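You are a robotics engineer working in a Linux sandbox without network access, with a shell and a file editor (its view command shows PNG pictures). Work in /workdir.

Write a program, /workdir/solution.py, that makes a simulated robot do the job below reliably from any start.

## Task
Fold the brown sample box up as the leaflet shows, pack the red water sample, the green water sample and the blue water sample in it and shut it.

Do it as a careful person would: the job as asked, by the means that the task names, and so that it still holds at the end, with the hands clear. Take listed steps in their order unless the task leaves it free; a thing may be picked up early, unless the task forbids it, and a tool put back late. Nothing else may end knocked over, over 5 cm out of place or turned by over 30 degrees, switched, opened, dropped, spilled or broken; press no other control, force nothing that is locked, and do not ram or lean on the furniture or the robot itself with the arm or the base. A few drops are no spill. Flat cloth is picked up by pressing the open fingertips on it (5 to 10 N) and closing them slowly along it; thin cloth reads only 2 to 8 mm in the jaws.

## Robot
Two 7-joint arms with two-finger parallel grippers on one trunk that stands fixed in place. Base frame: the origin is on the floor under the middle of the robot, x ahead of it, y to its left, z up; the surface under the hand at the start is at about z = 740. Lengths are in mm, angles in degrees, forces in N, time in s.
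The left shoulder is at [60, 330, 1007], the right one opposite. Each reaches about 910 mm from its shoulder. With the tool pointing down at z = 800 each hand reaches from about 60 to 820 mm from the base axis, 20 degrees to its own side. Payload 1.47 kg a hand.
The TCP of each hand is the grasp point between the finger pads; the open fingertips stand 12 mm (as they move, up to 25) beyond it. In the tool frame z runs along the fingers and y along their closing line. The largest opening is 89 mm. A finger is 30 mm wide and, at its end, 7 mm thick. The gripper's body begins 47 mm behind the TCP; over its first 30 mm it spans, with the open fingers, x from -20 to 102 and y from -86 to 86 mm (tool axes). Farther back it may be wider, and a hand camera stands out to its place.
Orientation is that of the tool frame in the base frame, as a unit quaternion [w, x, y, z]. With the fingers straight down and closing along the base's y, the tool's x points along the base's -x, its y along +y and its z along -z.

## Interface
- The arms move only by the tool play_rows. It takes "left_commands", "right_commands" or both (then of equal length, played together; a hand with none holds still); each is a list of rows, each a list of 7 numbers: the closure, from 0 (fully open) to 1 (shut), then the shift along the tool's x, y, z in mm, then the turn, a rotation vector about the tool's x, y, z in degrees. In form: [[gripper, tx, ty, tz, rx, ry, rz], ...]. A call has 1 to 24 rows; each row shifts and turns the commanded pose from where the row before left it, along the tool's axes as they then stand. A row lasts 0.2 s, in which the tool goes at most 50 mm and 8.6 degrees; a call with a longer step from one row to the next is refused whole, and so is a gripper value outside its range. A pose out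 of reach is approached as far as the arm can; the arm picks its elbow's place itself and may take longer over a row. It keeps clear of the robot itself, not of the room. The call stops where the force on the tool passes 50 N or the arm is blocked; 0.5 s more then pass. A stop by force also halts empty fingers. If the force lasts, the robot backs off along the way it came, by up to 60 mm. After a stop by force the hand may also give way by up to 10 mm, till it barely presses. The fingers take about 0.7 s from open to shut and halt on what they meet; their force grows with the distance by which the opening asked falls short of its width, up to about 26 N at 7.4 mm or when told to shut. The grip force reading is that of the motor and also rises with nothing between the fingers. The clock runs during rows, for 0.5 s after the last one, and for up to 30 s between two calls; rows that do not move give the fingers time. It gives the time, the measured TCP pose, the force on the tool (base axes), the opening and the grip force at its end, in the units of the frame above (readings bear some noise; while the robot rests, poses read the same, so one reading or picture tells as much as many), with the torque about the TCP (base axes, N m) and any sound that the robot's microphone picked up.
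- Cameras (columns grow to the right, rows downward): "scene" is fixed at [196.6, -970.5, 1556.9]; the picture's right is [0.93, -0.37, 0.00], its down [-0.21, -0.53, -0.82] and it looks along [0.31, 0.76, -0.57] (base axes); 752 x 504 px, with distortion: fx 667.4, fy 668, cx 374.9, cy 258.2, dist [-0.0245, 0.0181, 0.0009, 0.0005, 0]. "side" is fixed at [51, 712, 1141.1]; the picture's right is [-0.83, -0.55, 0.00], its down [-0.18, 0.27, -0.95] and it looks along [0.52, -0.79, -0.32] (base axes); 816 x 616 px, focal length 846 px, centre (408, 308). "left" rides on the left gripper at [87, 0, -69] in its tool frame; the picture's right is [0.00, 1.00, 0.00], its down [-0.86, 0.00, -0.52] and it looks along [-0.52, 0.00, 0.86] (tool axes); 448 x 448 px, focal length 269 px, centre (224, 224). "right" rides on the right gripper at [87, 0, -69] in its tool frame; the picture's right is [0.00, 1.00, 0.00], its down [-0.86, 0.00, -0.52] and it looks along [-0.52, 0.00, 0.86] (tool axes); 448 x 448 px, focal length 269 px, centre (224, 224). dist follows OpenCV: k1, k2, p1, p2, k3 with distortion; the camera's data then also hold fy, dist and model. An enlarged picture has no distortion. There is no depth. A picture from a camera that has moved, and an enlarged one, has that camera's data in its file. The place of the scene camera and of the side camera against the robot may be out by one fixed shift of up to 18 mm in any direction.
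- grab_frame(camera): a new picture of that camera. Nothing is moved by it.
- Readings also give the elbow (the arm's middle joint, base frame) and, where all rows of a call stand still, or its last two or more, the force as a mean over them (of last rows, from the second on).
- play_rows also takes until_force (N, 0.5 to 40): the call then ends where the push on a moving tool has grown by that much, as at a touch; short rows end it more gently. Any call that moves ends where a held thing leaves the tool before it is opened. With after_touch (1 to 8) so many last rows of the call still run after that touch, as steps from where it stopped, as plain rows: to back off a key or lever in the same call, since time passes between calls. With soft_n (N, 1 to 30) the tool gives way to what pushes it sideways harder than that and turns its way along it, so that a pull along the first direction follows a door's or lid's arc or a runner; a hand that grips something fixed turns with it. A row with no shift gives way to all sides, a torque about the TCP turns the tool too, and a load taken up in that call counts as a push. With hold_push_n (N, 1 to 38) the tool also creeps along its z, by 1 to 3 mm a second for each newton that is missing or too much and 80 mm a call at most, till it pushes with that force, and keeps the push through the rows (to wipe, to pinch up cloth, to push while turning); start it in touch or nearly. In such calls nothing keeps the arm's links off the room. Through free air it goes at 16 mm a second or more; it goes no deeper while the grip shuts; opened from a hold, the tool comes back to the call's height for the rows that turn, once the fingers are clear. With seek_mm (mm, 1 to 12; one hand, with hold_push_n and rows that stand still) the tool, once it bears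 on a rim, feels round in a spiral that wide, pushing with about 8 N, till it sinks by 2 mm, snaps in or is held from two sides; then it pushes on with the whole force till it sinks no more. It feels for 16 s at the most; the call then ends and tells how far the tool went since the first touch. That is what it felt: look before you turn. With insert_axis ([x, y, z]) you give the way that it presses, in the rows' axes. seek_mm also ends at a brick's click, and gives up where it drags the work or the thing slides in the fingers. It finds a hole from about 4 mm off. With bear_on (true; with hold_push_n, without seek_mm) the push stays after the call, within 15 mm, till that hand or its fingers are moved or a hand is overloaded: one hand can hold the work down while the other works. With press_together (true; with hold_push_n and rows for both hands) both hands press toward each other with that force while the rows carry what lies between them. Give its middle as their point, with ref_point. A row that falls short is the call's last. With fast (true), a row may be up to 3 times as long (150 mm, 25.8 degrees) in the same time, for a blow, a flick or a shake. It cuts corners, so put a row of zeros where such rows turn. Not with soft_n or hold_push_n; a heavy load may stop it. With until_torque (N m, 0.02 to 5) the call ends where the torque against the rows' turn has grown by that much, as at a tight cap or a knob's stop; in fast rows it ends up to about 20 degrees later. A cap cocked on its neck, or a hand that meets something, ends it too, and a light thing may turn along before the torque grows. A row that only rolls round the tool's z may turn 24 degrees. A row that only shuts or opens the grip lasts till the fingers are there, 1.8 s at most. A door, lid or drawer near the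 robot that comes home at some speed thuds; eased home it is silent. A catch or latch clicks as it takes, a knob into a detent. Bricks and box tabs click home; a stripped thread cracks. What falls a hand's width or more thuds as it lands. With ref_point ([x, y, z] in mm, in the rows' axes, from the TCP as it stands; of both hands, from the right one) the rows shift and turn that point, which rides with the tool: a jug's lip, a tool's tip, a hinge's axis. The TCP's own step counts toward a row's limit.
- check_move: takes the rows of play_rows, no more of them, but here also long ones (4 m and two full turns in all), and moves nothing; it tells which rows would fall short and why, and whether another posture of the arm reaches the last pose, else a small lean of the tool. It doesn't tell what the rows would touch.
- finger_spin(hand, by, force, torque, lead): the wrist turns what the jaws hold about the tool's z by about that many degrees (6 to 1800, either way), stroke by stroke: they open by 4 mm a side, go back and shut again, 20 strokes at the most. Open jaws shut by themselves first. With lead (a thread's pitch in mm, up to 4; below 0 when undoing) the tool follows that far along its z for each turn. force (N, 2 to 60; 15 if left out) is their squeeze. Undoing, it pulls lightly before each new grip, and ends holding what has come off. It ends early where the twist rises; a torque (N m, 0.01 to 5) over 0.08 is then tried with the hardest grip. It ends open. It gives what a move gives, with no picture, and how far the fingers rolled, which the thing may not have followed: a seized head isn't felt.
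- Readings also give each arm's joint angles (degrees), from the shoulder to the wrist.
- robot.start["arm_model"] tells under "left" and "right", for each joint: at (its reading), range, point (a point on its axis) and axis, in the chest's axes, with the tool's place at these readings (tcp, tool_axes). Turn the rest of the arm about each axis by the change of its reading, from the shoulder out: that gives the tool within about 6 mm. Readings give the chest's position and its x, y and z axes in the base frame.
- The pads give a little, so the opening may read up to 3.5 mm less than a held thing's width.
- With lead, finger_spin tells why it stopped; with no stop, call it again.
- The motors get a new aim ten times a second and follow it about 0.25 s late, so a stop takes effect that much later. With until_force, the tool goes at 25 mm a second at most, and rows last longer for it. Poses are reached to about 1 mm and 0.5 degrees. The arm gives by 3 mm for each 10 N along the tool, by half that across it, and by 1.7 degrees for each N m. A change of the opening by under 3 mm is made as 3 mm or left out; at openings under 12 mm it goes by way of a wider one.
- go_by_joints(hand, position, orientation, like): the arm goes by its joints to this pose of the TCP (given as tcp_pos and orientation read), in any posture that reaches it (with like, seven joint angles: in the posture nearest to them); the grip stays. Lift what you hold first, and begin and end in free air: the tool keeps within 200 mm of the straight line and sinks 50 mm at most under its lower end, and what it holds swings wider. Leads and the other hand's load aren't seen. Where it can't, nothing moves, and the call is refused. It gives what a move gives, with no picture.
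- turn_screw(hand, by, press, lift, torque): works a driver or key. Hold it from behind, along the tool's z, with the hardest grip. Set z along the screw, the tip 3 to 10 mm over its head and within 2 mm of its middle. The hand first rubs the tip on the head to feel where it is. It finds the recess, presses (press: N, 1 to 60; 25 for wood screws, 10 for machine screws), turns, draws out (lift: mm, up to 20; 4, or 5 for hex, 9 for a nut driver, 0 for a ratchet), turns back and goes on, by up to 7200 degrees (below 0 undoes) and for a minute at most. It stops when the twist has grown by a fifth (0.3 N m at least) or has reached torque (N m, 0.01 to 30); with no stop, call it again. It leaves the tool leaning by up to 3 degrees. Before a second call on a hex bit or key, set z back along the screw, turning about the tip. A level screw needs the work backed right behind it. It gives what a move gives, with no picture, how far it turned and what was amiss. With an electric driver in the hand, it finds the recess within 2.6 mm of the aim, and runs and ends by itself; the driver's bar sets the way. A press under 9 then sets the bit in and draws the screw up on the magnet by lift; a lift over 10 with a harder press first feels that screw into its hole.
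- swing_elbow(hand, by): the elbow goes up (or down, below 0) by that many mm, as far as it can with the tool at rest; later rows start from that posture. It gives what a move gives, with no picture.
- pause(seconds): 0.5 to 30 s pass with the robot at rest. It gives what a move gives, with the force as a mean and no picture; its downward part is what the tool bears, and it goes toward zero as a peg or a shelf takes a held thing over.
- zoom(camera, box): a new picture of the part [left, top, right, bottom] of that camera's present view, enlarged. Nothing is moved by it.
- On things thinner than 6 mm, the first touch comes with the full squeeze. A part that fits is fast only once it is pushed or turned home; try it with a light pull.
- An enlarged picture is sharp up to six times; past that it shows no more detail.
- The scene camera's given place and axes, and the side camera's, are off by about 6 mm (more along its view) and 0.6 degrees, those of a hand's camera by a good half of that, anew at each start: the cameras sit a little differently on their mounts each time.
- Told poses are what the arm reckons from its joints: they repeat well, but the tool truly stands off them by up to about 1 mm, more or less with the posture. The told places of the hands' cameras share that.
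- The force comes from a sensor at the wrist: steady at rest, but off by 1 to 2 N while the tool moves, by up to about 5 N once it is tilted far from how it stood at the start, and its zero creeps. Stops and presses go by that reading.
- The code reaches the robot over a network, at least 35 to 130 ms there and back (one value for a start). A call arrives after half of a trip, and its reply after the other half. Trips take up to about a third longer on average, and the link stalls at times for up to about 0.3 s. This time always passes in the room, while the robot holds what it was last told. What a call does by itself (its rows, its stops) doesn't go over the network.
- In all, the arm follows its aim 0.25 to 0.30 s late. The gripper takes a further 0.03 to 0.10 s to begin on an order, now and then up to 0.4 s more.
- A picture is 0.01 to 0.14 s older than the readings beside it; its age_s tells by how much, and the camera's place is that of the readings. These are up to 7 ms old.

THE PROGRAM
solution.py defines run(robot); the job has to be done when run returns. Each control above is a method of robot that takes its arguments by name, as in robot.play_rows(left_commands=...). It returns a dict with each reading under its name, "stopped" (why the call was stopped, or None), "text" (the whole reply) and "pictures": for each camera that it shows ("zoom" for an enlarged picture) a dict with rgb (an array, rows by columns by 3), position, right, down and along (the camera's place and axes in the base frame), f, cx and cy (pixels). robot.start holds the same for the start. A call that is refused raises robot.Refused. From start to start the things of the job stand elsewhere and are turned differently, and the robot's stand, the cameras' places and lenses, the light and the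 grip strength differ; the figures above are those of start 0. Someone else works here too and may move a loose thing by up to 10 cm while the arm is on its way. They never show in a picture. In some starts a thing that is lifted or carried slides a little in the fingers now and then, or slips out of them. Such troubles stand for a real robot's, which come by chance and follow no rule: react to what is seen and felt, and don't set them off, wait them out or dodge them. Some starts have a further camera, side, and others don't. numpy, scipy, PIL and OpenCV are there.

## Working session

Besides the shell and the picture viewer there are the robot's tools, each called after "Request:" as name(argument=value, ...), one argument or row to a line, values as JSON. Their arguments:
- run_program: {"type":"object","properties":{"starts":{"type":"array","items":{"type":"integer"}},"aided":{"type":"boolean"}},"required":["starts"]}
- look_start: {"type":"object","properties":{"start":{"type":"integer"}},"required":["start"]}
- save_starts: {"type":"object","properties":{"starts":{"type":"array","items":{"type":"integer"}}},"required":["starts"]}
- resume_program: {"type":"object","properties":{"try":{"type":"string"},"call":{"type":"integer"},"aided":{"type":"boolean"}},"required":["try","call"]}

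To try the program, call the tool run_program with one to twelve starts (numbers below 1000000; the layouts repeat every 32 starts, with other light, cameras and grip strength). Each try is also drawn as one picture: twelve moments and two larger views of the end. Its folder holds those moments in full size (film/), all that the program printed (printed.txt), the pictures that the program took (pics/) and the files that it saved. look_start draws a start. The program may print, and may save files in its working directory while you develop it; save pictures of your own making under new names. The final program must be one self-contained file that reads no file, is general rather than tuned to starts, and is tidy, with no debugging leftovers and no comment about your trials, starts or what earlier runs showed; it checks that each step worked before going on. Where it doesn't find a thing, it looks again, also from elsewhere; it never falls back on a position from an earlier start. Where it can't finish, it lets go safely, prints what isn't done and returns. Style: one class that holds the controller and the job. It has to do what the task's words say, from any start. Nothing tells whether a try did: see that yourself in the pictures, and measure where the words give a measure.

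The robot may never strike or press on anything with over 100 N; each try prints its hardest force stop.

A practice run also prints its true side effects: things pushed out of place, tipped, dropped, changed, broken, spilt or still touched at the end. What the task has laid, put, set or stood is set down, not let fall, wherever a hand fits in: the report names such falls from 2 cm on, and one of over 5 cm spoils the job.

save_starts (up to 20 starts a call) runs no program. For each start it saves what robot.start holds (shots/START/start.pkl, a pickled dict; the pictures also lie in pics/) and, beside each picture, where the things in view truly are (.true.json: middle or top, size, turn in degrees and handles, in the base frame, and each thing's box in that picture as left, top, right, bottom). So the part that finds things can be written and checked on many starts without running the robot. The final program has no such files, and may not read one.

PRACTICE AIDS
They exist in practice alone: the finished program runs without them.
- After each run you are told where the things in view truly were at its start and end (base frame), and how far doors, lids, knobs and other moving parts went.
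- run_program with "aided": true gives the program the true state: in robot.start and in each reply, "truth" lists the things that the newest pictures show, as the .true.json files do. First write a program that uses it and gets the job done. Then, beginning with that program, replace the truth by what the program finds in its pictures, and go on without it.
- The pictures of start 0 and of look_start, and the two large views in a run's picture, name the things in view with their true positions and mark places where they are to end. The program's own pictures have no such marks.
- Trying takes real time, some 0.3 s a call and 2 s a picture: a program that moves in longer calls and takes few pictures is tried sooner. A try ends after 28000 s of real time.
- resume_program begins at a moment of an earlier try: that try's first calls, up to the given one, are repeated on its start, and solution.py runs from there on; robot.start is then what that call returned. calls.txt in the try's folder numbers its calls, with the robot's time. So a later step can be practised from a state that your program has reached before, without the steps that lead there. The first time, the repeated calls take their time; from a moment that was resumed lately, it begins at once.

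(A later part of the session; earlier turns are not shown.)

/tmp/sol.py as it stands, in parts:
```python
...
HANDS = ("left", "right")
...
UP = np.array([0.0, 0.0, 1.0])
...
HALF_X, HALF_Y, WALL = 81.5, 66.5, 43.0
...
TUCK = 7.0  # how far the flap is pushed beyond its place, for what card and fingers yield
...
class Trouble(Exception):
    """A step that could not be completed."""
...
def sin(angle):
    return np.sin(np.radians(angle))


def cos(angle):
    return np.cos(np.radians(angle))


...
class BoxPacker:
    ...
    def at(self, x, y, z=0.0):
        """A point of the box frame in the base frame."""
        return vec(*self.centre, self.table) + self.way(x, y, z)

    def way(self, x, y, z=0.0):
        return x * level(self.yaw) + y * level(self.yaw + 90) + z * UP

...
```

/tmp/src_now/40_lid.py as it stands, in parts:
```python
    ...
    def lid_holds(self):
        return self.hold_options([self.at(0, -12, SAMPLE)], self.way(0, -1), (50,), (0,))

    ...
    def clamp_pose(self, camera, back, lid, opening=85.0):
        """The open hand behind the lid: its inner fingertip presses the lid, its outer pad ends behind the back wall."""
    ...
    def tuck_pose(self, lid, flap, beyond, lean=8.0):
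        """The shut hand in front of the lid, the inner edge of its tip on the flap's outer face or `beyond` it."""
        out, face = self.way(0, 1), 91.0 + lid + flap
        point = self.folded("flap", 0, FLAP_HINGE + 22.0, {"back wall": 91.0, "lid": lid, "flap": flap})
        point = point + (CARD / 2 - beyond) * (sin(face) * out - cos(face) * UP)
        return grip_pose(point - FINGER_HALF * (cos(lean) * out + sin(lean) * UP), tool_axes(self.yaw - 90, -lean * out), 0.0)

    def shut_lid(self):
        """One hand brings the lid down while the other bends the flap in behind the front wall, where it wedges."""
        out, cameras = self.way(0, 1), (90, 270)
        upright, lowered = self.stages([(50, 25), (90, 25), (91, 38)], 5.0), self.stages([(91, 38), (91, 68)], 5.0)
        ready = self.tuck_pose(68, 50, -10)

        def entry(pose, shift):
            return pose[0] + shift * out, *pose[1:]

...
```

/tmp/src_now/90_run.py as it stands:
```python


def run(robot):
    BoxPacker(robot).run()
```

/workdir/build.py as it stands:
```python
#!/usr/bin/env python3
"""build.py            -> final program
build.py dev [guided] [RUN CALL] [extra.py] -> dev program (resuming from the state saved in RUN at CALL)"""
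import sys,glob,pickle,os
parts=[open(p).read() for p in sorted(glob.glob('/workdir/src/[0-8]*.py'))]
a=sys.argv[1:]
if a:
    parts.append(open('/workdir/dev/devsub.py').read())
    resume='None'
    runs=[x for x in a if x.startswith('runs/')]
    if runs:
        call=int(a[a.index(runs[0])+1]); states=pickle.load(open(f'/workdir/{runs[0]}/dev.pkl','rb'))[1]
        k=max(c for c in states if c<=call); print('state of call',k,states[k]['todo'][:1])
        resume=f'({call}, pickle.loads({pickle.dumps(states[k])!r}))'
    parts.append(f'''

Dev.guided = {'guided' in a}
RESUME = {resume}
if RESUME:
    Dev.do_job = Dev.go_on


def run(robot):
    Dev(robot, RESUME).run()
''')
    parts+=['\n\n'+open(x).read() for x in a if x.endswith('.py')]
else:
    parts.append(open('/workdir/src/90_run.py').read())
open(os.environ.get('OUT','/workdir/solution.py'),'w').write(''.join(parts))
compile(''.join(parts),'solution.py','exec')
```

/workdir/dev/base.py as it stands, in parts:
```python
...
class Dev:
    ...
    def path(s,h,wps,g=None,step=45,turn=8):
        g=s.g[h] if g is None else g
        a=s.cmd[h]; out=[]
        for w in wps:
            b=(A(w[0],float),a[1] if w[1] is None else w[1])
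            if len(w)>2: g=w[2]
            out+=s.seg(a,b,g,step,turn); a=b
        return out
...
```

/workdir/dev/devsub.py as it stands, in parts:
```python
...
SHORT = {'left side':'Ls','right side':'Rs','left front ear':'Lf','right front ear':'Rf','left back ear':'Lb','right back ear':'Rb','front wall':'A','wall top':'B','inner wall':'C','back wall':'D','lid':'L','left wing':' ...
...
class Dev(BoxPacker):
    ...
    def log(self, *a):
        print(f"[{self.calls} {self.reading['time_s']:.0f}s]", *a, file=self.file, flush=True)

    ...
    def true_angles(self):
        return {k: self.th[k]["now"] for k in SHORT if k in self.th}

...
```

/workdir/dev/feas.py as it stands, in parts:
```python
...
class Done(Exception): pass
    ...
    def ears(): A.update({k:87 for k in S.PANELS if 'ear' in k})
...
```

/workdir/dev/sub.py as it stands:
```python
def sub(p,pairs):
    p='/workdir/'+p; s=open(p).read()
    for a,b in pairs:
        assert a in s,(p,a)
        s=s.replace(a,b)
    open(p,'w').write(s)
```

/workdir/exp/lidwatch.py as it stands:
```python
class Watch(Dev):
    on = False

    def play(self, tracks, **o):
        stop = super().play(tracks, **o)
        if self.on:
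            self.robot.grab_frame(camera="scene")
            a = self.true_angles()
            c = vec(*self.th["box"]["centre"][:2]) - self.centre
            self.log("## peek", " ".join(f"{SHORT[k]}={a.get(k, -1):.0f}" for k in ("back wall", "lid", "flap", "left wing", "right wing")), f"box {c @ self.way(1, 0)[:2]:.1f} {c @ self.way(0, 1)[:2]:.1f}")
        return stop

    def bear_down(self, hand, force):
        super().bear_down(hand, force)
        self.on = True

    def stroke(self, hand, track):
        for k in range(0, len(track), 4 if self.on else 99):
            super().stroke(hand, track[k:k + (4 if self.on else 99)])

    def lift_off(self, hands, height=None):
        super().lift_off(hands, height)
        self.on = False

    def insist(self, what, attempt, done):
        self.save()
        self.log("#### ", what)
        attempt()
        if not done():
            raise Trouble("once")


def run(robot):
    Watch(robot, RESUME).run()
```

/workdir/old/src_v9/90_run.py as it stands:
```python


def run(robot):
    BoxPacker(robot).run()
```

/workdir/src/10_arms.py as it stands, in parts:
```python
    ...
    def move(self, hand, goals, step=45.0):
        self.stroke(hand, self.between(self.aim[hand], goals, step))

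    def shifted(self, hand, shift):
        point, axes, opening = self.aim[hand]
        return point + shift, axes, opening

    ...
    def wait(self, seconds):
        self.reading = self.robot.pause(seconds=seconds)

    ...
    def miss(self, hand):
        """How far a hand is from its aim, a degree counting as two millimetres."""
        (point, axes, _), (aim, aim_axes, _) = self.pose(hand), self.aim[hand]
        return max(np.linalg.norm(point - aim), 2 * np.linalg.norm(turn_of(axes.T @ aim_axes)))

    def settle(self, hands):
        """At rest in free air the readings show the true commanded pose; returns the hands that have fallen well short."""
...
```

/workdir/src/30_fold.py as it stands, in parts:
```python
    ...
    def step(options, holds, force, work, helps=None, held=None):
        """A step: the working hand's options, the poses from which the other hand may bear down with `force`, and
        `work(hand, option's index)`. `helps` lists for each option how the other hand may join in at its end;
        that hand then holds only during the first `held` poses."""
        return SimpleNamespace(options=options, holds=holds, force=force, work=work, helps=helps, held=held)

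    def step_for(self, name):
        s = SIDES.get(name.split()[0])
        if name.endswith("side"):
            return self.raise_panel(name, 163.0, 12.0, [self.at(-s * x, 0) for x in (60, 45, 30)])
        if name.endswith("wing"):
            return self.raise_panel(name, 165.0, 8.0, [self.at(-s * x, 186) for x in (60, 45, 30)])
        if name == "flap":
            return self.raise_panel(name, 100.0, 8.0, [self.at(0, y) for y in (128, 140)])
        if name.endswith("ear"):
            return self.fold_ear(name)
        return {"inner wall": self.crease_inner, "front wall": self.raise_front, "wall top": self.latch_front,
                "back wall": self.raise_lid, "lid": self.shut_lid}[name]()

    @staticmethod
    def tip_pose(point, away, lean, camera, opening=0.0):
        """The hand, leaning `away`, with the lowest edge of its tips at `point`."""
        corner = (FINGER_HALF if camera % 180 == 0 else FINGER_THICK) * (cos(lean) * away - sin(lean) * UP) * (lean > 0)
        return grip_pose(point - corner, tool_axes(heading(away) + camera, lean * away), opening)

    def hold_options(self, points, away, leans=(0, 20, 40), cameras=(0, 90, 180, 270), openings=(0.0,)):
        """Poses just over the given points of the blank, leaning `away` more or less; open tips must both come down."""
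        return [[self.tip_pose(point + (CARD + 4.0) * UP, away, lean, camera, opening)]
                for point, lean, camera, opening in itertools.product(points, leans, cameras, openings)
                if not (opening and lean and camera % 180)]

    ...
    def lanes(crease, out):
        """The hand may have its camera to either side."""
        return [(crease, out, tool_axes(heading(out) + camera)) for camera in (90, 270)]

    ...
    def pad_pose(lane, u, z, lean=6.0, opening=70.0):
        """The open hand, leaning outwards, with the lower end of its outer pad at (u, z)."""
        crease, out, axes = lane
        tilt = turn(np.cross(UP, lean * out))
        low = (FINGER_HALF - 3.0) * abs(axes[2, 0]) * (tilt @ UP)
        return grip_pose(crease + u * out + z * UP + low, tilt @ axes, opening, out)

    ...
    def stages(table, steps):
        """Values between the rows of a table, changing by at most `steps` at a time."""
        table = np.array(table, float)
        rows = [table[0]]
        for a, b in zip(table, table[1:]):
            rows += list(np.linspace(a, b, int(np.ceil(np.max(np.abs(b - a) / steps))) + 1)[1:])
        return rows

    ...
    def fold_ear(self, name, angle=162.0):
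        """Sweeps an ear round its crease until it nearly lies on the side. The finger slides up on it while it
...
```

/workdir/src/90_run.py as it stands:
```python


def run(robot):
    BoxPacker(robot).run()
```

```bash
cd /workdir && cp -r src old/src_v10 && cat > /tmp/p.py <<'EOF'
import sys; sys.path.insert(0,'dev')
from sub import sub
s=open('src/40_lid.py').read()
i=s.index("    def shut_lid(self):")
s=s[:i]+'''    def tuck_flap(self, hand, camera, top):
        """While one hand holds the lid at the angle `top`, the other bends the flap in behind the front wall, where it wedges."""
        out, other = self.way(0, 1), HANDS[hand == "left"]
        self.move(other, [self.tuck_pose(top, 50, -10)], 15.0)
        self.stroke(other, [self.tuck_pose(top, flap, beyond) for flap, beyond in np.linspace((52, 0), (102, TUCK), 12)])
        for lid, flap in np.linspace((top, 102), (75.5, 97), 4)[1:]:
            if self.play({hand: [self.clamp_pose(camera, 91, lid)], other: [self.tuck_pose(lid, flap, TUCK)]}):
                raise Trouble("the flap does not go in")
        self.move(other, [self.shifted(other, -15 * out + 3 * UP)], 4.0)
        self.move(other, [self.shifted(other, -30 * out + 40 * UP)], 15.0)
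        self.stroke(hand, [self.clamp_pose(camera, 91, lid) for lid in np.linspace(79, 92, 8)])
        self.wait(3.0)
        self.move(hand, [self.shifted(hand, 5 * out + 8 * UP), self.shifted(hand, 10 * out + 70 * UP)], 8.0)

    def tuck_options(self):
        """The tucking hand's poses, from well before the flap to its end."""
        point, axes, opening = self.tuck_pose(68, 50, -10)
        return [[(point + self.way(0, -40), axes, opening), self.tuck_pose(68, 102, TUCK)]]

    def stand_by(self, hand, retreat):
        """The holding hand lets go and waits before the flap."""
        ready = self.tuck_options()[0][0]
        self.move(hand, [*retreat, ready], 25.0)
        self.bearing.discard(hand)
        if self.settle([hand]):
            self.move(hand, [ready])

    def shut_lid(self):
        """Pushes the lid over, which brings the back wall upright, and on down until the flap can be tucked in."""
        out, cameras = self.way(0, 1), (90, 270)
        upright, lowered = self.stages([(50, 25), (90, 25), (91, 38)], 5.0), self.stages([(91, 38), (91, 68)], 5.0)

        def work(hand, index):
            self.move(hand, [self.clamp_pose(cameras[index], *row) for row in upright], 15.0)
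            self.stand_by(HANDS[hand == "left"], [self.tip_pose(self.at(0, y, z), -out, lean, 0)
                                                  for y, z, lean in ((-15, 40, 50), (-45, 56, 42), (-95, 62, 24))])
            self.stroke(hand, [self.clamp_pose(cameras[index], *row) for row in lowered[1:]])
            self.tuck_flap(hand, cameras[index], 68)

        options = []
        for camera in cameras:
            point, axes, opening = self.clamp_pose(camera, *upright[0])
            options.append([(point + 35 * out, axes, opening),
                            *(self.clamp_pose(camera, *row) for row in ((70, 25), (91, 38), (91, 92), (91, 55), (91, 68)))])
        return self.step(options, self.lid_holds(), 14.0, work, [self.tuck_options()] * 2, held=3)

    def shut_sprung_lid(self):
        """A lid that has been down before is so bent that its wings would land on the ears. So the shut hand pushes
        the back wall itself, against the other hand before the box, and then opens along the lid."""
        out, cameras = self.way(0, 1), (90, 270)
        back, top = self.angles["back wall"], np.clip(self.angles["back wall"] + self.angles["lid"] - 91, 68, 74)
        u, z = WALL * cos(back), WALL * sin(back) - 9
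        table = [(u + 25, z, 42, 0), (u + 8, z, 42, 0), (4.5, 33.5, 42, 0), (4.5, 40, 42, 0), (3, 39, 42, 15), (1.5, 35, 38, 40)]
        tracks = [[*(self.pad_pose(lane, *row) for row in self.stages(table, [4, 3, 4, 5])), self.clamp_pose(camera, 91, top)]
                  for lane, camera in zip(self.lanes(self.at(0, HALF_Y), out), cameras)]

        def work(hand, index):
            self.move(hand, tracks[index], 4.0)
            if self.miss(hand) > 7:
                raise Trouble("the lid is caught")
            self.stand_by(HANDS[hand == "left"], [self.tip_pose(self.at(0, -115, 25), -out, 30, 0)])
            self.tuck_flap(hand, cameras[index], top)

        options = [[track[0], track[-8], self.clamp_pose(camera, 91, 92), track[-1]] for track, camera in zip(tracks, cameras)]
        holds = self.hold_options([self.at(0, -HALF_Y - 29)], -out, (30,), (0,))
        return self.step(options, holds, 8.0, work, [self.tuck_options()] * 2)
'''
open('src/40_lid.py','w').write(s)
sub('src/30_fold.py',[('''        if name.endswith("ear"):
            return self.fold_ear(name)
''','''        if name.endswith("ear"):
            return self.fold_ear(name)
        if name == "lid" and self.angles["lid"] > 38:
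            return self.shut_sprung_lid()
''')])
EOF
python3 /tmp/p.py && sed -i 's/4 if self.on else 99/3 if self.on else 99/g' exp/lidwatch.py && python3 build.py dev runs/064_start3075 523 exp/lidwatch.py
```

```text
state of call 523 ['lid']
```

Request:
resume_program(
  try="runs/064_start3075",
  call=523,
  aided=true,
)

```text
start 3075: the program ran to its end; ended at 997 s after 84 calls; force stops 0; side effects: none; picture: runs/066_start3075/film.png
truly, at the start (base frame, mm): brown sample box middle [411.0, -29.0, 741.0], turned -90.0 degrees; red water sample middle [525.0, -215.0, 754.0], turned 37.0 degrees; brown sample box inside top [412.0, -29.0, 743.0], turned -90.0 degrees; green water sample middle [722.0, -172.0, 754.0], turned 161.0 degrees; blue water sample middle [650.0, 210.0, 754.0], turned 4.0 degrees; brown sample box right back ear middle [498.0, -132.0, 741.0], turned to 0.0 degrees (shut 90.0, open 0.0); brown sample box left lid wing middle [585.0, 64.0, 741.0], turned to 0.0 degrees (shut 90.0, open 0.0); brown sample box left back ear middle [498.0, 74.0, 741.0], turned to 0.0 degrees (shut 90.0, open 0.0); brown sample box right side middle [411.0, -132.0, 741.0], turned to 0.0 degrees (shut 90.0, open 0.0); brown sample box right lid wing middle [585.0, -122.0, 741.0], turned to 0.0 degrees (shut 90.0, open 0.0); brown sample box lid middle [582.0, -29.0, 741.0], turned to -0.0 degrees (shut 90.0, open 0.0); brown sample box left side middle [411.0, 74.0, 741.0], turned to 0.0 degrees (shut 90.0, open 0.0); brown sample box right front ear middle [320.0, -132.0, 741.0], turned to -0.0 degrees (shut 90.0, open 0.0); brown sample box back wall middle [499.0, -29.0, 741.0], turned to -0.0 degrees (shut 90.0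, open 0.0); brown sample box lid flap middle [660.0, -29.0, 741.0], turned to 0.0 degrees (shut 90.0, open 0.0); brown sample box front wall middle [322.0, -29.0, 741.0], turned to -0.0 degrees (shut 90.0, open 0.0)
truly, at the end (base frame, mm): red water sample middle [412.0, -40.0, 757.0], turned 59.0 degrees; green water sample middle [457.0, -58.0, 757.0], turned -121.0 degrees; brown sample box wall top middle [425.0, -114.0, 785.0], turned to 77.6 degrees (shut 90.0, open 0.0); brown sample box front wall middle [423.0, -117.0, 763.0], turned to 89.6 degrees (shut 90.0, open 0.0); brown sample box inner wall middle [426.0, -111.0, 765.0], turned to 102.6 degrees (shut 90.0, open 0.0); brown sample box lid flap middle [429.0, -107.0, 761.0], turned to 82.1 degrees (shut 90.0, open 0.0); brown sample box lid middle [461.0, -53.0, 781.0], turned to 95.8 degrees (shut 90.0, open 0.0)
truly, parts that move: brown sample box right back ear turns from 90 (shut) to 0 (open) degrees: 0 at the start, 0 to 90.2 on the way, 89.4 at the end; brown sample box left lid wing turns from 90 (shut) to 0 (open) degrees: 0 at the start, 0 to 90 on the way, 89.9 at the end; brown sample box left back ear turns from 90 (shut) to 0 (open) degrees: 0 at the start, 0 to 90.1 on the way, 89.4 at the end; brown sample box right side turns from 90 (shut) to 0 (open) degrees: 0 at the start, 0 to 90.7 on the way, 90.6 at the end; brown sample box right lid wing turns from 90 (shut) to 0 (open) degrees: 0 at the start, 0 to 94 on the way, 92.9 at the end; brown sample box lid turns from 90 (shut) to 0 (open) degrees: -0 at the start, -0 to 95.8 on the way, 95.8 at the end; brown sample box left side turns from 90 (shut) to 0 (open) degrees: 0 at the start, 0 to 91.6 on the way, 91.6 at the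 end; brown sample box right front ear turns from 90 (shut) to 0 (open) degrees: -0 at the start, -0 to 89.6 on the way, 89.6 at the end
The box is folded, packed and shut.
```

```bash
cd /workdir && cut -c1-200 runs/066_start3075/log.txt | sed -n 1,110p | awk '/peek/{sub(/^\[[0-9]+ [0-9]+s\] ## peek/,""); printf " |%s",$0; next}{printf "\n%s",$0}'
```

```text
[524 936s] ####  fold the lid
[525 938s]  8 l tip [  0.2 117.8 206.3] e [ 0.   0.  -0.5] F [ 0.2 -0.1  1. ] w 0.0 0.0 g 22.4
[525 938s]  8 r tip [  0.2 -82.2 207.6] e [ 0.1  0.3 -0.3] F [-0.4 -0.5 -0.5] w 0.0 0.0 g 22.8
[527 938s] ## agreement 0.78 0.8 -0.0
[527 938s] ## hover at [458.3 -56.8] -30.8  err [-0.   1.2] 0.2  true Ls=92 Rs=91 Rf=90 Lb=90 Rb=88 A=89 B=79 C=100 D=51 L=51 Lw=90 Rw=94 F=32
[528 940s]  7 r tip [  1.4 -82.2  13.3] e [ 1.2  0.3 -0.8] F [ 0.  -0.8 -0.6] w 0.0 0.0 g 22.2
[528 940s] ## pair 18 left 1 right 0
[529 942s]  5 r tip [  0.9 -82.2   7.6] e [ 0.9  0.3 -6.5] F [-2.4 -2.7  8.3] w 0.0 0.0 g 22.6
[530 943s]  3 l tip [  0.2 118.5 129.1] e [0.3 0.8 0.2] F [ 0.2 -0.3  0.8] w 0.0 0.0 g 22.6 | D=50 L=50 F=32 Lw=90 Rw=94 box 1.3 4.1
[532 944s]  3 l tip [  0.8 118.7  50.8] e [ 0.7  0.9 -0.2] F [ 0.1 -0.2  1.1] w 0.0 0.0 g 22.9 | D=50 L=50 F=32 Lw=90 Rw=94 box 1.3 4.1
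[534 945s]  1 l tip [  2.1 119.1  25.5] e [2.  1.3 0.5] F [ 0.2 -0.1  0.9] w 0.0 0.0 g 22.9 | D=50 L=50 F=32 Lw=90 Rw=94 box 1.3 4.1
[536 946s]  3 l tip [  1.9 111.5  24.9] e [ 1.8  0.5 -0.1] F [ 0.1 -0.   0.9] w 0.0 0.0 g 22.7 | D=50 L=50 F=32 Lw=90 Rw=94 box 1.3 4.1
[538 948s]  3 l tip [  1.5 102.2  25.2] e [1.4 1.4 0.2] F [0.3 0.7 1.2] w 0.0 0.0 g 22.6 | D=51 L=50 F=32 Lw=90 Rw=94 box 0.5 3.6
[540 949s]  3 l tip [ 1.5 90.6 29. ] e [1.4 1.  0.8] F [0.5 1.3 2.6] w 0.0 0.0 g 22.7 | D=62 L=50 F=32 Lw=90 Rw=94 box 0.8 -0.8
[542 950s]  3 l tip [ 2.  79.9 31.9] e [1.8 1.5 0.5] F [-0.8  1.9  4. ] w 0.0 0.0 g 22.9 | D=76 L=50 F=32 Lw=90 Rw=94 box 0.8 -0.8
[544 951s]  3 l tip [ 1.1 71.7 35.1] e [ 1.   0.6 -0.5] F [0.1 1.6 0.3] w 0.0 0.0 g 22.8 | D=88 L=50 F=32 Lw=90 Rw=94 box 0.8 -0.8
[546 953s]  3 l tip [ 1.2 70.3 40.9] e [ 1.1  1.7 -0.4] F [0.  1.7 0.4] w 4.1 5.0 g 0.0 | D=89 L=50 F=32 Lw=90 Rw=94 box 0.3 0.0
[548 955s]  3 l tip [ 1.8 63.9 44.6] e [ 1.7  2.2 -0.2] F [0.  3.1 1. ] w 20.4 20.0 g 0.1 | D=91 L=50 F=32 Lw=90 Rw=94 box 1.1 0.5
[550 956s]  3 l tip [ 1.4 57.3 47. ] e [1.4 2.6 0.2] F [0.3 3.3 1.3] w 36.4 35.0 g 0.1 | D=91 L=54 F=32 Lw=90 Rw=94 box 1.1 0.5
[552 957s]  3 l tip [ 2.  49.1 48.8] e [1.8 2.3 1. ] F [0.1 3.7 2. ] w 54.0 51.2 g 0.1 | D=91 L=57 F=32 Lw=90 Rw=94 box 1.1 0.5
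[554 960s]  3 l tip [ 1.5 38.9 49.1] e [1.4 0.6 0.2] F [0.  0.7 1.1] w 68.7 68.1 g 0.0 | D=90 L=67 F=32 Lw=90 Rw=94 box 0.8 -0.8
[556 961s]  3 l tip [ 1.4 31.5 52.5] e [1.3 0.7 0.3] F [0.3 0.4 1.2] w 85.3 85.0 g 1.0 | D=87 L=72 F=32 Lw=90 Rw=94 box 0.8 -0.8
[558 962s]  3 r tip [   0.  -111.2   49.7] e [-0.1 -0.3 -0.1] F [-0.1 -0.6 -0.3] w 0.0 0.0 g 22.7 | D=87 L=73 F=32 Lw=90 Rw=94 box 0.8 -0.8
[560 964s]  2 r tip [   1.  -128.2   85.4] e [ 0.9  0.4 -0.2] F [-0.1 -0.5 -0.5] w 0.0 0.0 g 22.6 | D=86 L=73 F=32 Lw=90 Rw=94 box 0.8 -0.8
[562 965s]  3 r tip [ -0.4 -88.5  85.4] e [-0.5  0.3 -0.2] F [ 0.1 -0.3 -0.6] w 0.0 0.0 g 22.6 | D=86 L=73 F=32 Lw=90 Rw=94 box 0.8 -0.8
[564 966s]  3 r tip [  0.4 -80.6  72.5] e [0.3 0.2 0.2] F [ 0.2 -1.5  0.1] w 0.0 0.0 g 22.2 | D=85 L=77 F=48 Lw=90 Rw=94 box 0.8 -0.8
[566 967s]  3 r tip [  0.  -75.7  67.6] e [-0.  -0.2  0. ] F [-0.4 -3.   0.5] w 0.0 0.0 g 22.0 | D=85 L=78 F=58 Lw=90 Rw=94 box 0.3 0.0
[568 968s]  3 r tip [  0.4 -70.1  64.1] e [ 0.3 -1.1 -0.5] F [-0.6 -5.3  0.8] w 0.0 0.0 g 21.9 | D=85 L=79 F=76 Lw=90 Rw=94 box 0.6 1.4
[570 970s]  3 r tip [  0.3 -63.6  62.4] e [ 0.3 -1.8 -1.4] F [ 0.  -6.3  0.9] w 0.0 0.0 g 22.3 | D=85 L=78 F=93 Lw=90 Rw=94 box 0.5 3.6
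[572 970s]  1 l tip [ 1.3 34.2 50. ] e [ 1.3  4.  -1.2] F [ 0.1  5.4 -0.9] w 86.4 85.0 g 2.7
[572 970s]  1 r tip [ -0.1 -64.7  58.4] e [-0.1 -1.3 -0.4] F [ 0.2 -5.6  0.9] w 0.0 0.0 g 22.0 | D=85 L=80 F=94 Lw=90 Rw=93 box -0.4 3.1
[574 972s]  1 l tip [ 2.  33.1 48.3] e [ 1.9  3.8 -1.4] F [ 0.3  5.  -0.7] w 86.4 85.0 g 3.2
[574 972s]  1 r tip [  0.1 -66.   52.7] e [ 0.1 -1.4 -1. ] F [-0.2 -5.7  0.3] w 0.0 0.0 g 22.5 | D=86 L=82 F=94 Lw=90 Rw=93 box 0.5 3.6
[576 972s]  1 l tip [ 1.2 32.1 47.3] e [ 1.1  3.7 -0.9] F [ 0.1  4.5 -0.5] w 86.0 85.0 g 2.3
[576 972s]  1 r tip [ -0.3 -67.3  47.3] e [-0.3 -1.7 -1.2] F [-0.1 -4.4  0. ] w 0.0 0.0 g 22.0 | D=86 L=84 F=93 Lw=90 Rw=93 box -0.4 3.1
[578 974s]  3 r tip [  0.4 -76.3  51. ] e [0.3 0.5 0.2] F [-0.1 -0.2 -0.8] w 0.0 0.0 g 22.7 | D=86 L=84 F=91 Lw=90 Rw=93 box -0.4 -2.7
[580 974s]  1 r tip [  0.  -80.2  50.8] e [-0.   0.3 -0.7] F [-0.  -0.6 -0.3] w 0.0 0.0 g 22.4 | D=86 L=84 F=91 Lw=90 Rw=93 box -0.4 -2.7
[582 976s]  3 r tip [   0.  -103.1   81.2] e [-0.1 -0.1 -0.3] F [-0.1 -0.3 -1.2] w 0.0 0.0 g 22.9 | D=86 L=84 F=91 Lw=90 Rw=93 box -0.4 -2.7
[584 976s]  1 r tip [   0.2 -110.6   90.6] e [ 0.2 -0.1 -0.9] F [-0.2 -0.3 -0.6] w 0.0 0.0 g 22.8 | D=86 L=84 F=91 Lw=90 Rw=93 box -0.4 -2.7
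[586 978s]  3 l tip [ 1.9 27.8 44.2] e [1.9 1.2 0.8] F [-0.5 -0.1  2.8] w 85.5 85.0 g 1.1 | D=86 L=87 F=90 Lw=90 Rw=93 box -0.4 -2.7
[588 979s]  3 l tip [ 1.3 26.7 38.8] e [ 1.3  1.  -0.5] F [-0.1  0.8  2.2] w 85.3 85.0 g 0.2 | D=87 L=93 F=86 Lw=90 Rw=93 box -0.4 -2.7
[590 980s]  2 l tip [ 1.2 26.2 36.5] e [ 1.1  0.9 -0.2] F [0.5 0.2 2.1] w 85.5 85.0 g 0.6 | D=87 L=96 F=82 Lw=90 Rw=93 box -0.4 -2.7
[593 985s]  3 l tip [ 1.  32.3 51.9] e [ 1.   1.4 -0.4] F [ 0.2 -0.3  0.4] w 85.3 85.0 g 0.1 | D=87 L=96 F=82 Lw=90 Rw=93 box -0.4 -2.7
[595 986s]  3 l tip [ 1.5 33.6 74.8] e [ 1.5  0.8 -0.8] F [ 0.3 -0.3  0.4] w 85.3 85.0 g 0.0 | D=87 L=96 F=82 Lw=90 Rw=93 box -0.4 -2.7
[597 987s]  3 l tip [ 1.2 34.8 98.2] e [ 1.1  0.1 -0.6] F [ 0.3 -0.4  0.3] w 85.3 85.0 g 0.0 | D=87 L=96 F=82 Lw=90 Rw=93 box -0.4 -2.7
[599 988s]  1 l tip [  1.2  35.3 106. ] e [ 1.1 -0.  -0.6] F [ 0.5 -0.1  0.3] w 85.3 85.0 g 0.0 | D=87 L=96 F=82 Lw=90 Rw=93 box -0.4 -2.7
[601 989s]  3 l tip [  0.9  35.6 207.8] e [ 0.8  0.2 -0.3] F [ 0.3 -0.3  0.3] w 85.3 85.0 g 0.0
[601 989s]  3 r tip [  -0.4 -110.7  203.4] e [-0.5 -0.2 -0.5] F [ 0.1 -0.5 -0.4] w 0.0 0.0 g 22.5 | D=87 L=96 F=82 Lw=90 Rw=93 box -0.4 -2.7
[603 992s]  8 l tip [-118.5  153.2  302.4] e [ 1.2 -0.3 -0.5] F [ 0.3 -0.2  0.3] w 88.8 88.9 g 0.0
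[603 992s]  8 r tip [  73.9 -172.7  302.7] e [-0.7  0.4 -0.2] F [-0.1 -0.5 -0.6] w 88.8 88.9 g 0.0
[603 992s] elbows (array([  75.,  369., 1302.]), array([0., 0., 0.]), 42) (array([  25., -365., 1301.]), array([0., 0., 0.]), 26)
[605 992s] ## check1 0.37  at [456.8 -57.5] -30.7 D=89 L=89 err [-0.2  1.9] -0.1  true Ls=92 Rs=91 Rf=90 Lb=89 Rb=89 A=90 B=78 C=103 D=87 L=96 Lw=90 Rw=93 F=82
[606 996s]  5 l tip [-369.9  312.1  268.6] e [-1.6 -1.2  0.7] F [ 0.2 -0.2  0.4] w 88.8 88.9 g 0.1
[606 996s]  5 r tip [  40.  -373.6  267. ] e [-0.1  0.9 -0.9] F [-0.  -0.4 -0.9] w 88.8 88.9 g 0.1
[607 996s] ## END []
```

View /workdir/runs/066_start3075/film.png

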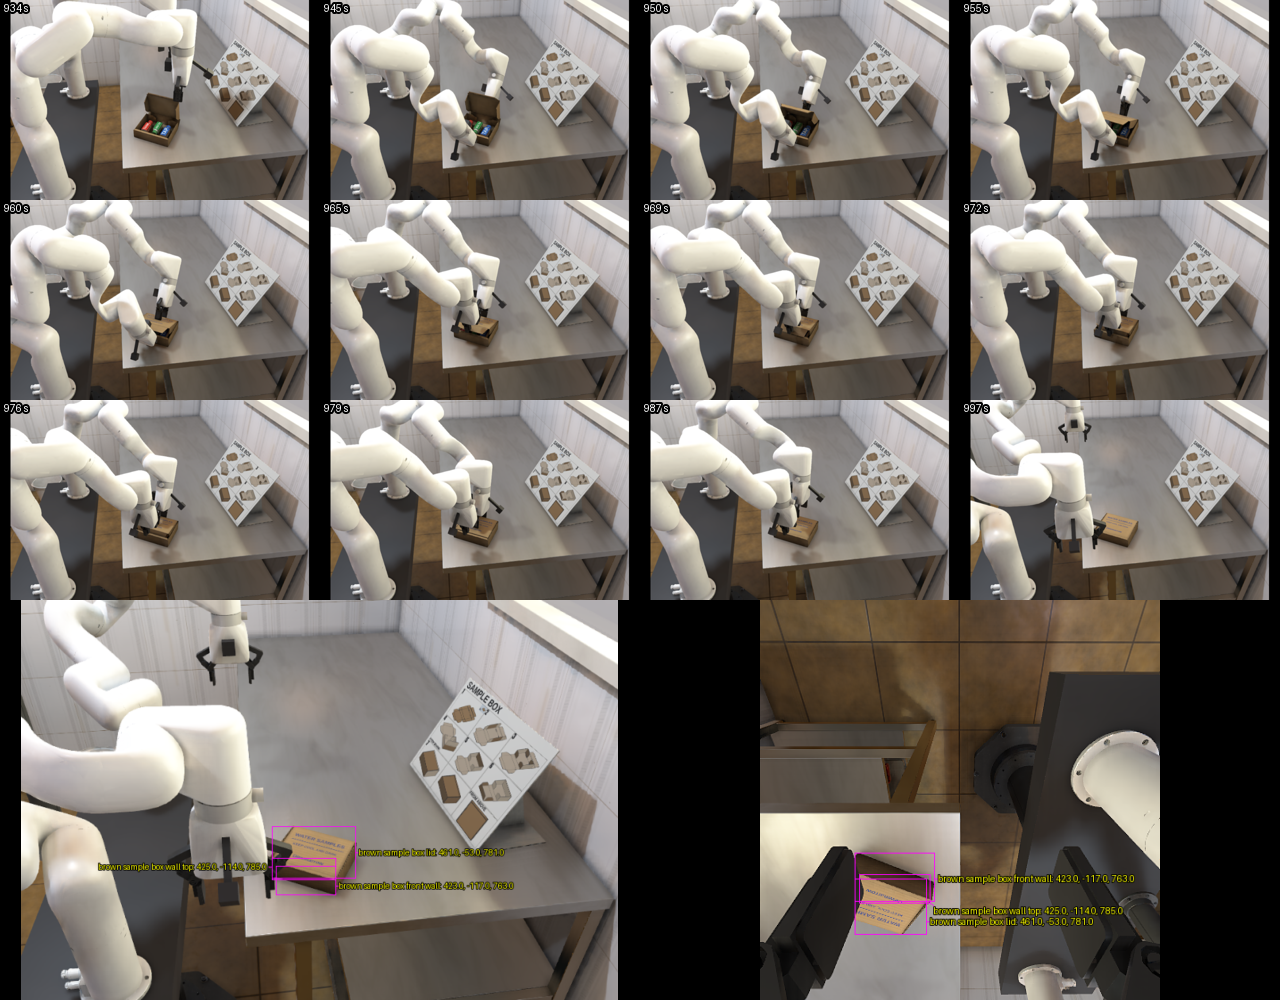

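```bash
cd /workdir && cat > exp/lidfault.py <<'EOF'
class Faulty(Dev):
    plan = [(-8.0, 3.0), (-3.0, -3.0), (0.0, 0.0), (7.0, 3.0), (7.0, 0.0)]

    def fold(self, name):
        global TUCK
        TUCK, self.err = self.plan.pop(0)
        self.log("## FAULT", TUCK, self.err)
        super().fold(name)

    def bear_down(self, hand, force):
        super().bear_down(hand, force)
        self.centre = self.centre + self.way(0, self.err)[:2]

    def tuck_flap(self, *a):
        self.robot.grab_frame(camera="scene")
        t = self.true_angles()
        self.log("## peek", " ".join(f"{SHORT[k]}={t.get(k, -1):.0f}" for k in ("back wall", "lid", "flap", "left wing", "right wing")))
        super().tuck_flap(*a)


def run(robot):
    Faulty(robot, RESUME).run()
EOF
python3 build.py dev runs/064_start3075 523 exp/lidfault.py
```

```text
state of call 523 ['lid']
```

Request:
resume_program(
  try="runs/064_start3075",
  call=523,
  aided=true,
)

```text
start 3075: the program ran to its end; ended at 1259 s after 175 calls; force stops 0; side effects: none; picture: runs/067_start3075/film.png
truly, at the start (base frame, mm): brown sample box middle [411.0, -29.0, 741.0], turned -90.0 degrees; red water sample middle [525.0, -215.0, 754.0], turned 37.0 degrees; brown sample box inside top [412.0, -29.0, 743.0], turned -90.0 degrees; green water sample middle [722.0, -172.0, 754.0], turned 161.0 degrees; blue water sample middle [650.0, 210.0, 754.0], turned 4.0 degrees; brown sample box right back ear middle [498.0, -132.0, 741.0], turned to 0.0 degrees (shut 90.0, open 0.0); brown sample box left lid wing middle [585.0, 64.0, 741.0], turned to 0.0 degrees (shut 90.0, open 0.0); brown sample box left back ear middle [498.0, 74.0, 741.0], turned to 0.0 degrees (shut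 90.0, open 0.0); brown sample box right side middle [411.0, -132.0, 741.0], turned to 0.0 degrees (shut 90.0, open 0.0); brown sample box right lid wing middle [585.0, -122.0, 741.0], turned to 0.0 degrees (shut 90.0, open 0.0); brown sample box lid middle [582.0, -29.0, 741.0], turned to -0.0 degrees (shut 90.0, open 0.0); brown sample box left side middle [411.0, 74.0, 741.0], turned to 0.0 degrees (shut 90.0, open 0.0); brown sample box right front ear middle [320.0, -132.0, 741.0], turned to -0.0 degrees (shut 90.0, open 0.0); brown sample box back wall middle [499.0, -29.0, 741.0], turned to -0.0 degrees (shut 90.0, open 0.0); brown sample box lid flap middle [660.0, -29.0, 741.0], turned to 0.0 degrees (shut 90.0, open 0.0); brown sample box front wall middle [322.0, -29.0, 741.0], turned to -0.0 degrees (shut 90.0, open 0.0)
truly, at the end (base frame, mm): brown sample box middle [461.0, -56.0, 741.0], turned -31.0 degrees; red water sample middle [409.0, -48.0, 757.0], turned 59.0 degrees; brown sample box inside top [462.0, -55.0, 743.0], turned -31.0 degrees; green water sample middle [454.0, -66.0, 757.0], turned -120.0 degrees; blue water sample middle [489.0, -97.0, 757.0], turned 59.0 degrees; brown sample box wall top middle [428.0, -111.0, 785.0], turned to 77.0 degrees (shut 90.0, open 0.0); brown sample box front wall middle [427.0, -114.0, 763.0], turned to 89.5 degrees (shut 90.0, open 0.0); brown sample box inner wall middle [430.0, -108.0, 765.0], turned to 101.8 degrees (shut 90.0, open 0.0); brown sample box left lid wing middle [427.0, 36.0, 833.0], turned to 89.9 degrees (shut 90.0, open 0.0); brown sample box lid flap middle [487.0, -14.0, 907.0], turned to 27.5 degrees (shut 90.0, open 0.0)
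truly, parts that move: brown sample box right back ear turns from 90 (shut) to 0 (open) degrees: 0 at the start, 0 to 90.3 on the way, 87.9 at the end; brown sample box left lid wing turns from 90 (shut) to 0 (open) degrees: 0 at the start, 0 to 90 on the way, 89.9 at the end; brown sample box left back ear turns from 90 (shut) to 0 (open) degrees: 0 at the start, 0 to 90.3 on the way, 89.5 at the end; brown sample box right side turns from 90 (shut) to 0 (open) degrees: 0 at the start, 0 to 90.7 on the way, 90.5 at the end; brown sample box right lid wing turns from 90 (shut) to 0 (open) degrees: 0 at the start, 0 to 94 on the way, 92.6 at the end; brown sample box lid turns from 90 (shut) to 0 (open) degrees: -0 at the start, -0 to 89.8 on the way, 53.5 at the end; brown sample box left side turns from 90 (shut) to 0 (open) degrees: 0 at the start, 0 to 91.6 on the way, 91.5 at the end; brown sample box right front ear turns from 90 (shut) to 0 (open) degrees: -0 at the start, -0 to 90.9 on the way, 89.6 at the end
Stopped: could not fold the lid. Not done: folding the lid.
```

```bash
cd /workdir && grep '##' runs/067_start3075/log.txt | cut -c1-220
```

```text
[524 936s] ####  fold the lid
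[524 936s] ## FAULT -8.0 3.0
[527 938s] ## agreement 0.74 0.9 -0.1
[527 938s] ## hover at [458.3 -56.8] -30.8  err [-0.   1.2] 0.2  true Ls=92 Rs=91 Rf=90 Lb=90 Rb=88 A=89 B=79 C=100 D=51 L=51 Lw=90 Rw=94 F=32
[528 940s] ## pair 18 left 1 right 0
[534 954s] ## peek D=87 L=72 F=32 Lw=90 Rw=94
[544 970s] ## STOP stopped in row 3 (left hand): the held thing left the tool; the commanded pose is now the measured one
[552 987s] ## UNTWIST [ 107.8  -37.   -68.5  108.5  -33.9   87.4 -114.2] [  64.2  -16.3  -48.2  113.2  -12.5   78.4 -140.2] [ -17.9  -46.6    1.3  146.1    0.9   80.5 -140.9] [ -18.1  -46.5    1.3  145.8    1.    80.6 -1
[560 999s] ## check3 0.39  at [459.9 -53.2] -30.6 D=53 L=52 err [-0.   1.5] -0.1  true Ls=92 Rs=91 Rf=90 Lb=90 Rb=88 A=90 B=79 C=100 D=52 L=53 Lw=90 Rw=93 F=30
[560 999s] ## FAULT -3.0 -3.0
[563 1006s] ## agreement 0.74 0.6 -0.0
[563 1006s] ## hover at [459.9 -53.2] -30.6  err [-0.1  1.5] 0.4  true Ls=92 Rs=91 Rf=90 Lb=90 Rb=88 A=90 B=79 C=100 D=52 L=53 Lw=90 Rw=93 F=30
[564 1008s] ## pair 18 left 1 right 0
[569 1022s] ## STOP stopped in row 3 (left hand): the held thing left the tool; the commanded pose is now the measured one
[571 1023s] ## peek D=85 L=73 F=31 Lw=90 Rw=93
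[581 1039s] ## STOP stopped in row 3 (left hand): the held thing left the tool; the commanded pose is now the measured one
[592 1057s] ## check3 0.39  at [458.8 -56.8] -31.0 D=53 L=53 err [-0.2  1.2] -0.1  true Ls=92 Rs=91 Rf=90 Lb=90 Rb=88 A=90 B=78 C=100 D=52 L=53 Lw=90 Rw=93 F=30
[592 1057s] ## FAULT 0.0 0.0
[595 1064s] ## agreement 0.73 0.8 -0.1
[595 1064s] ## hover at [458.8 -56.8] -31.0  err [-0.2  1.2] -0.0  true Ls=92 Rs=91 Rf=90 Lb=90 Rb=88 A=90 B=78 C=100 D=52 L=53 Lw=90 Rw=93 F=30
[596 1066s] ## pair 18 left 1 right 0
[604 1083s] ## peek D=88 L=72 F=31 Lw=90 Rw=93
[614 1101s] ## STOP stopped in row 3 (left hand): the held thing left the tool; the commanded pose is now the measured one
[623 1117s] ## UNTWIST [  68.2  -13.1  -44.1  112.2   -9.3   77.5 -133.2] [  21.5  -12.9  -11.8  115.7   -2.5   77.1 -149.5] [ -18.   -46.7    1.2  146.2    1.    80.3 -141.2] [  21.4  -13.   -11.7  115.8   -2.6   77.1 -
[629 1126s] ## check3 0.39  at [459.8 -58.4] -31.1 D=53 L=53 err [-0.2  1.4] -0.3  true Ls=92 Rs=91 Rf=90 Lb=90 Rb=88 A=90 B=78 C=101 D=52 L=53 Lw=90 Rw=93 F=30
[629 1126s] ## FAULT 7.0 3.0
[632 1134s] ## agreement 0.74 0.4 -0.0
[632 1134s] ## hover at [459.8 -58.4] -31.1  err [-0.2  1.2] -0.1  true Ls=92 Rs=91 Rf=90 Lb=90 Rb=88 A=90 B=78 C=101 D=52 L=53 Lw=90 Rw=93 F=30
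[633 1136s] ## pair 18 left 1 right 0
[640 1150s] ## peek D=85 L=74 F=30 Lw=90 Rw=93
[650 1167s] ## STOP stopped in row 3 (left hand): the held thing left the tool; the commanded pose is now the measured one
[661 1185s] ## check3 0.39  at [461.3 -54.6] -31.0 D=53 L=53 err [-0.2  1.3] 0.2  true Ls=92 Rs=91 Rf=90 Lb=90 Rb=88 A=90 B=77 C=101 D=52 L=53 Lw=90 Rw=93 F=28
[661 1185s] ## FAULT 7.0 0.0
[665 1194s] ## agreement 0.74 0.3 -0.1
[665 1194s] ## hover at [461.3 -54.6] -31.0  err [-0.3  1.4] 0.0  true Ls=92 Rs=91 Rf=90 Lb=90 Rb=88 A=90 B=77 C=101 D=52 L=53 Lw=90 Rw=93 F=28
[666 1197s] ## pair 18 left 1 right 0
[672 1211s] ## peek D=85 L=73 F=30 Lw=90 Rw=93
[682 1228s] ## STOP stopped in row 3 (left hand): the held thing left the tool; the commanded pose is now the measured one
[690 1242s] ## UNTWIST [  61.2  -11.7  -38.5  112.    -7.3   77.3 -135.1] [  59.8  -18.   -44.1  115.   -12.9   78.6 -140.4] [  61.2  -11.7  -38.4  112.    -7.3   77.3 -134.8] [ -18.3  -46.4    1.5  145.8    1.1   80.6 -
[696 1251s] ## check3 0.39  at [460.8 -55.1] -31.2 D=53 L=53 err [-0.5  1. ] 0.2  true Ls=92 Rs=90 Rf=90 Lb=90 Rb=88 A=90 B=77 C=102 D=52 L=54 Lw=90 Rw=93 F=28
[698 1259s] ## END ['lid']
```

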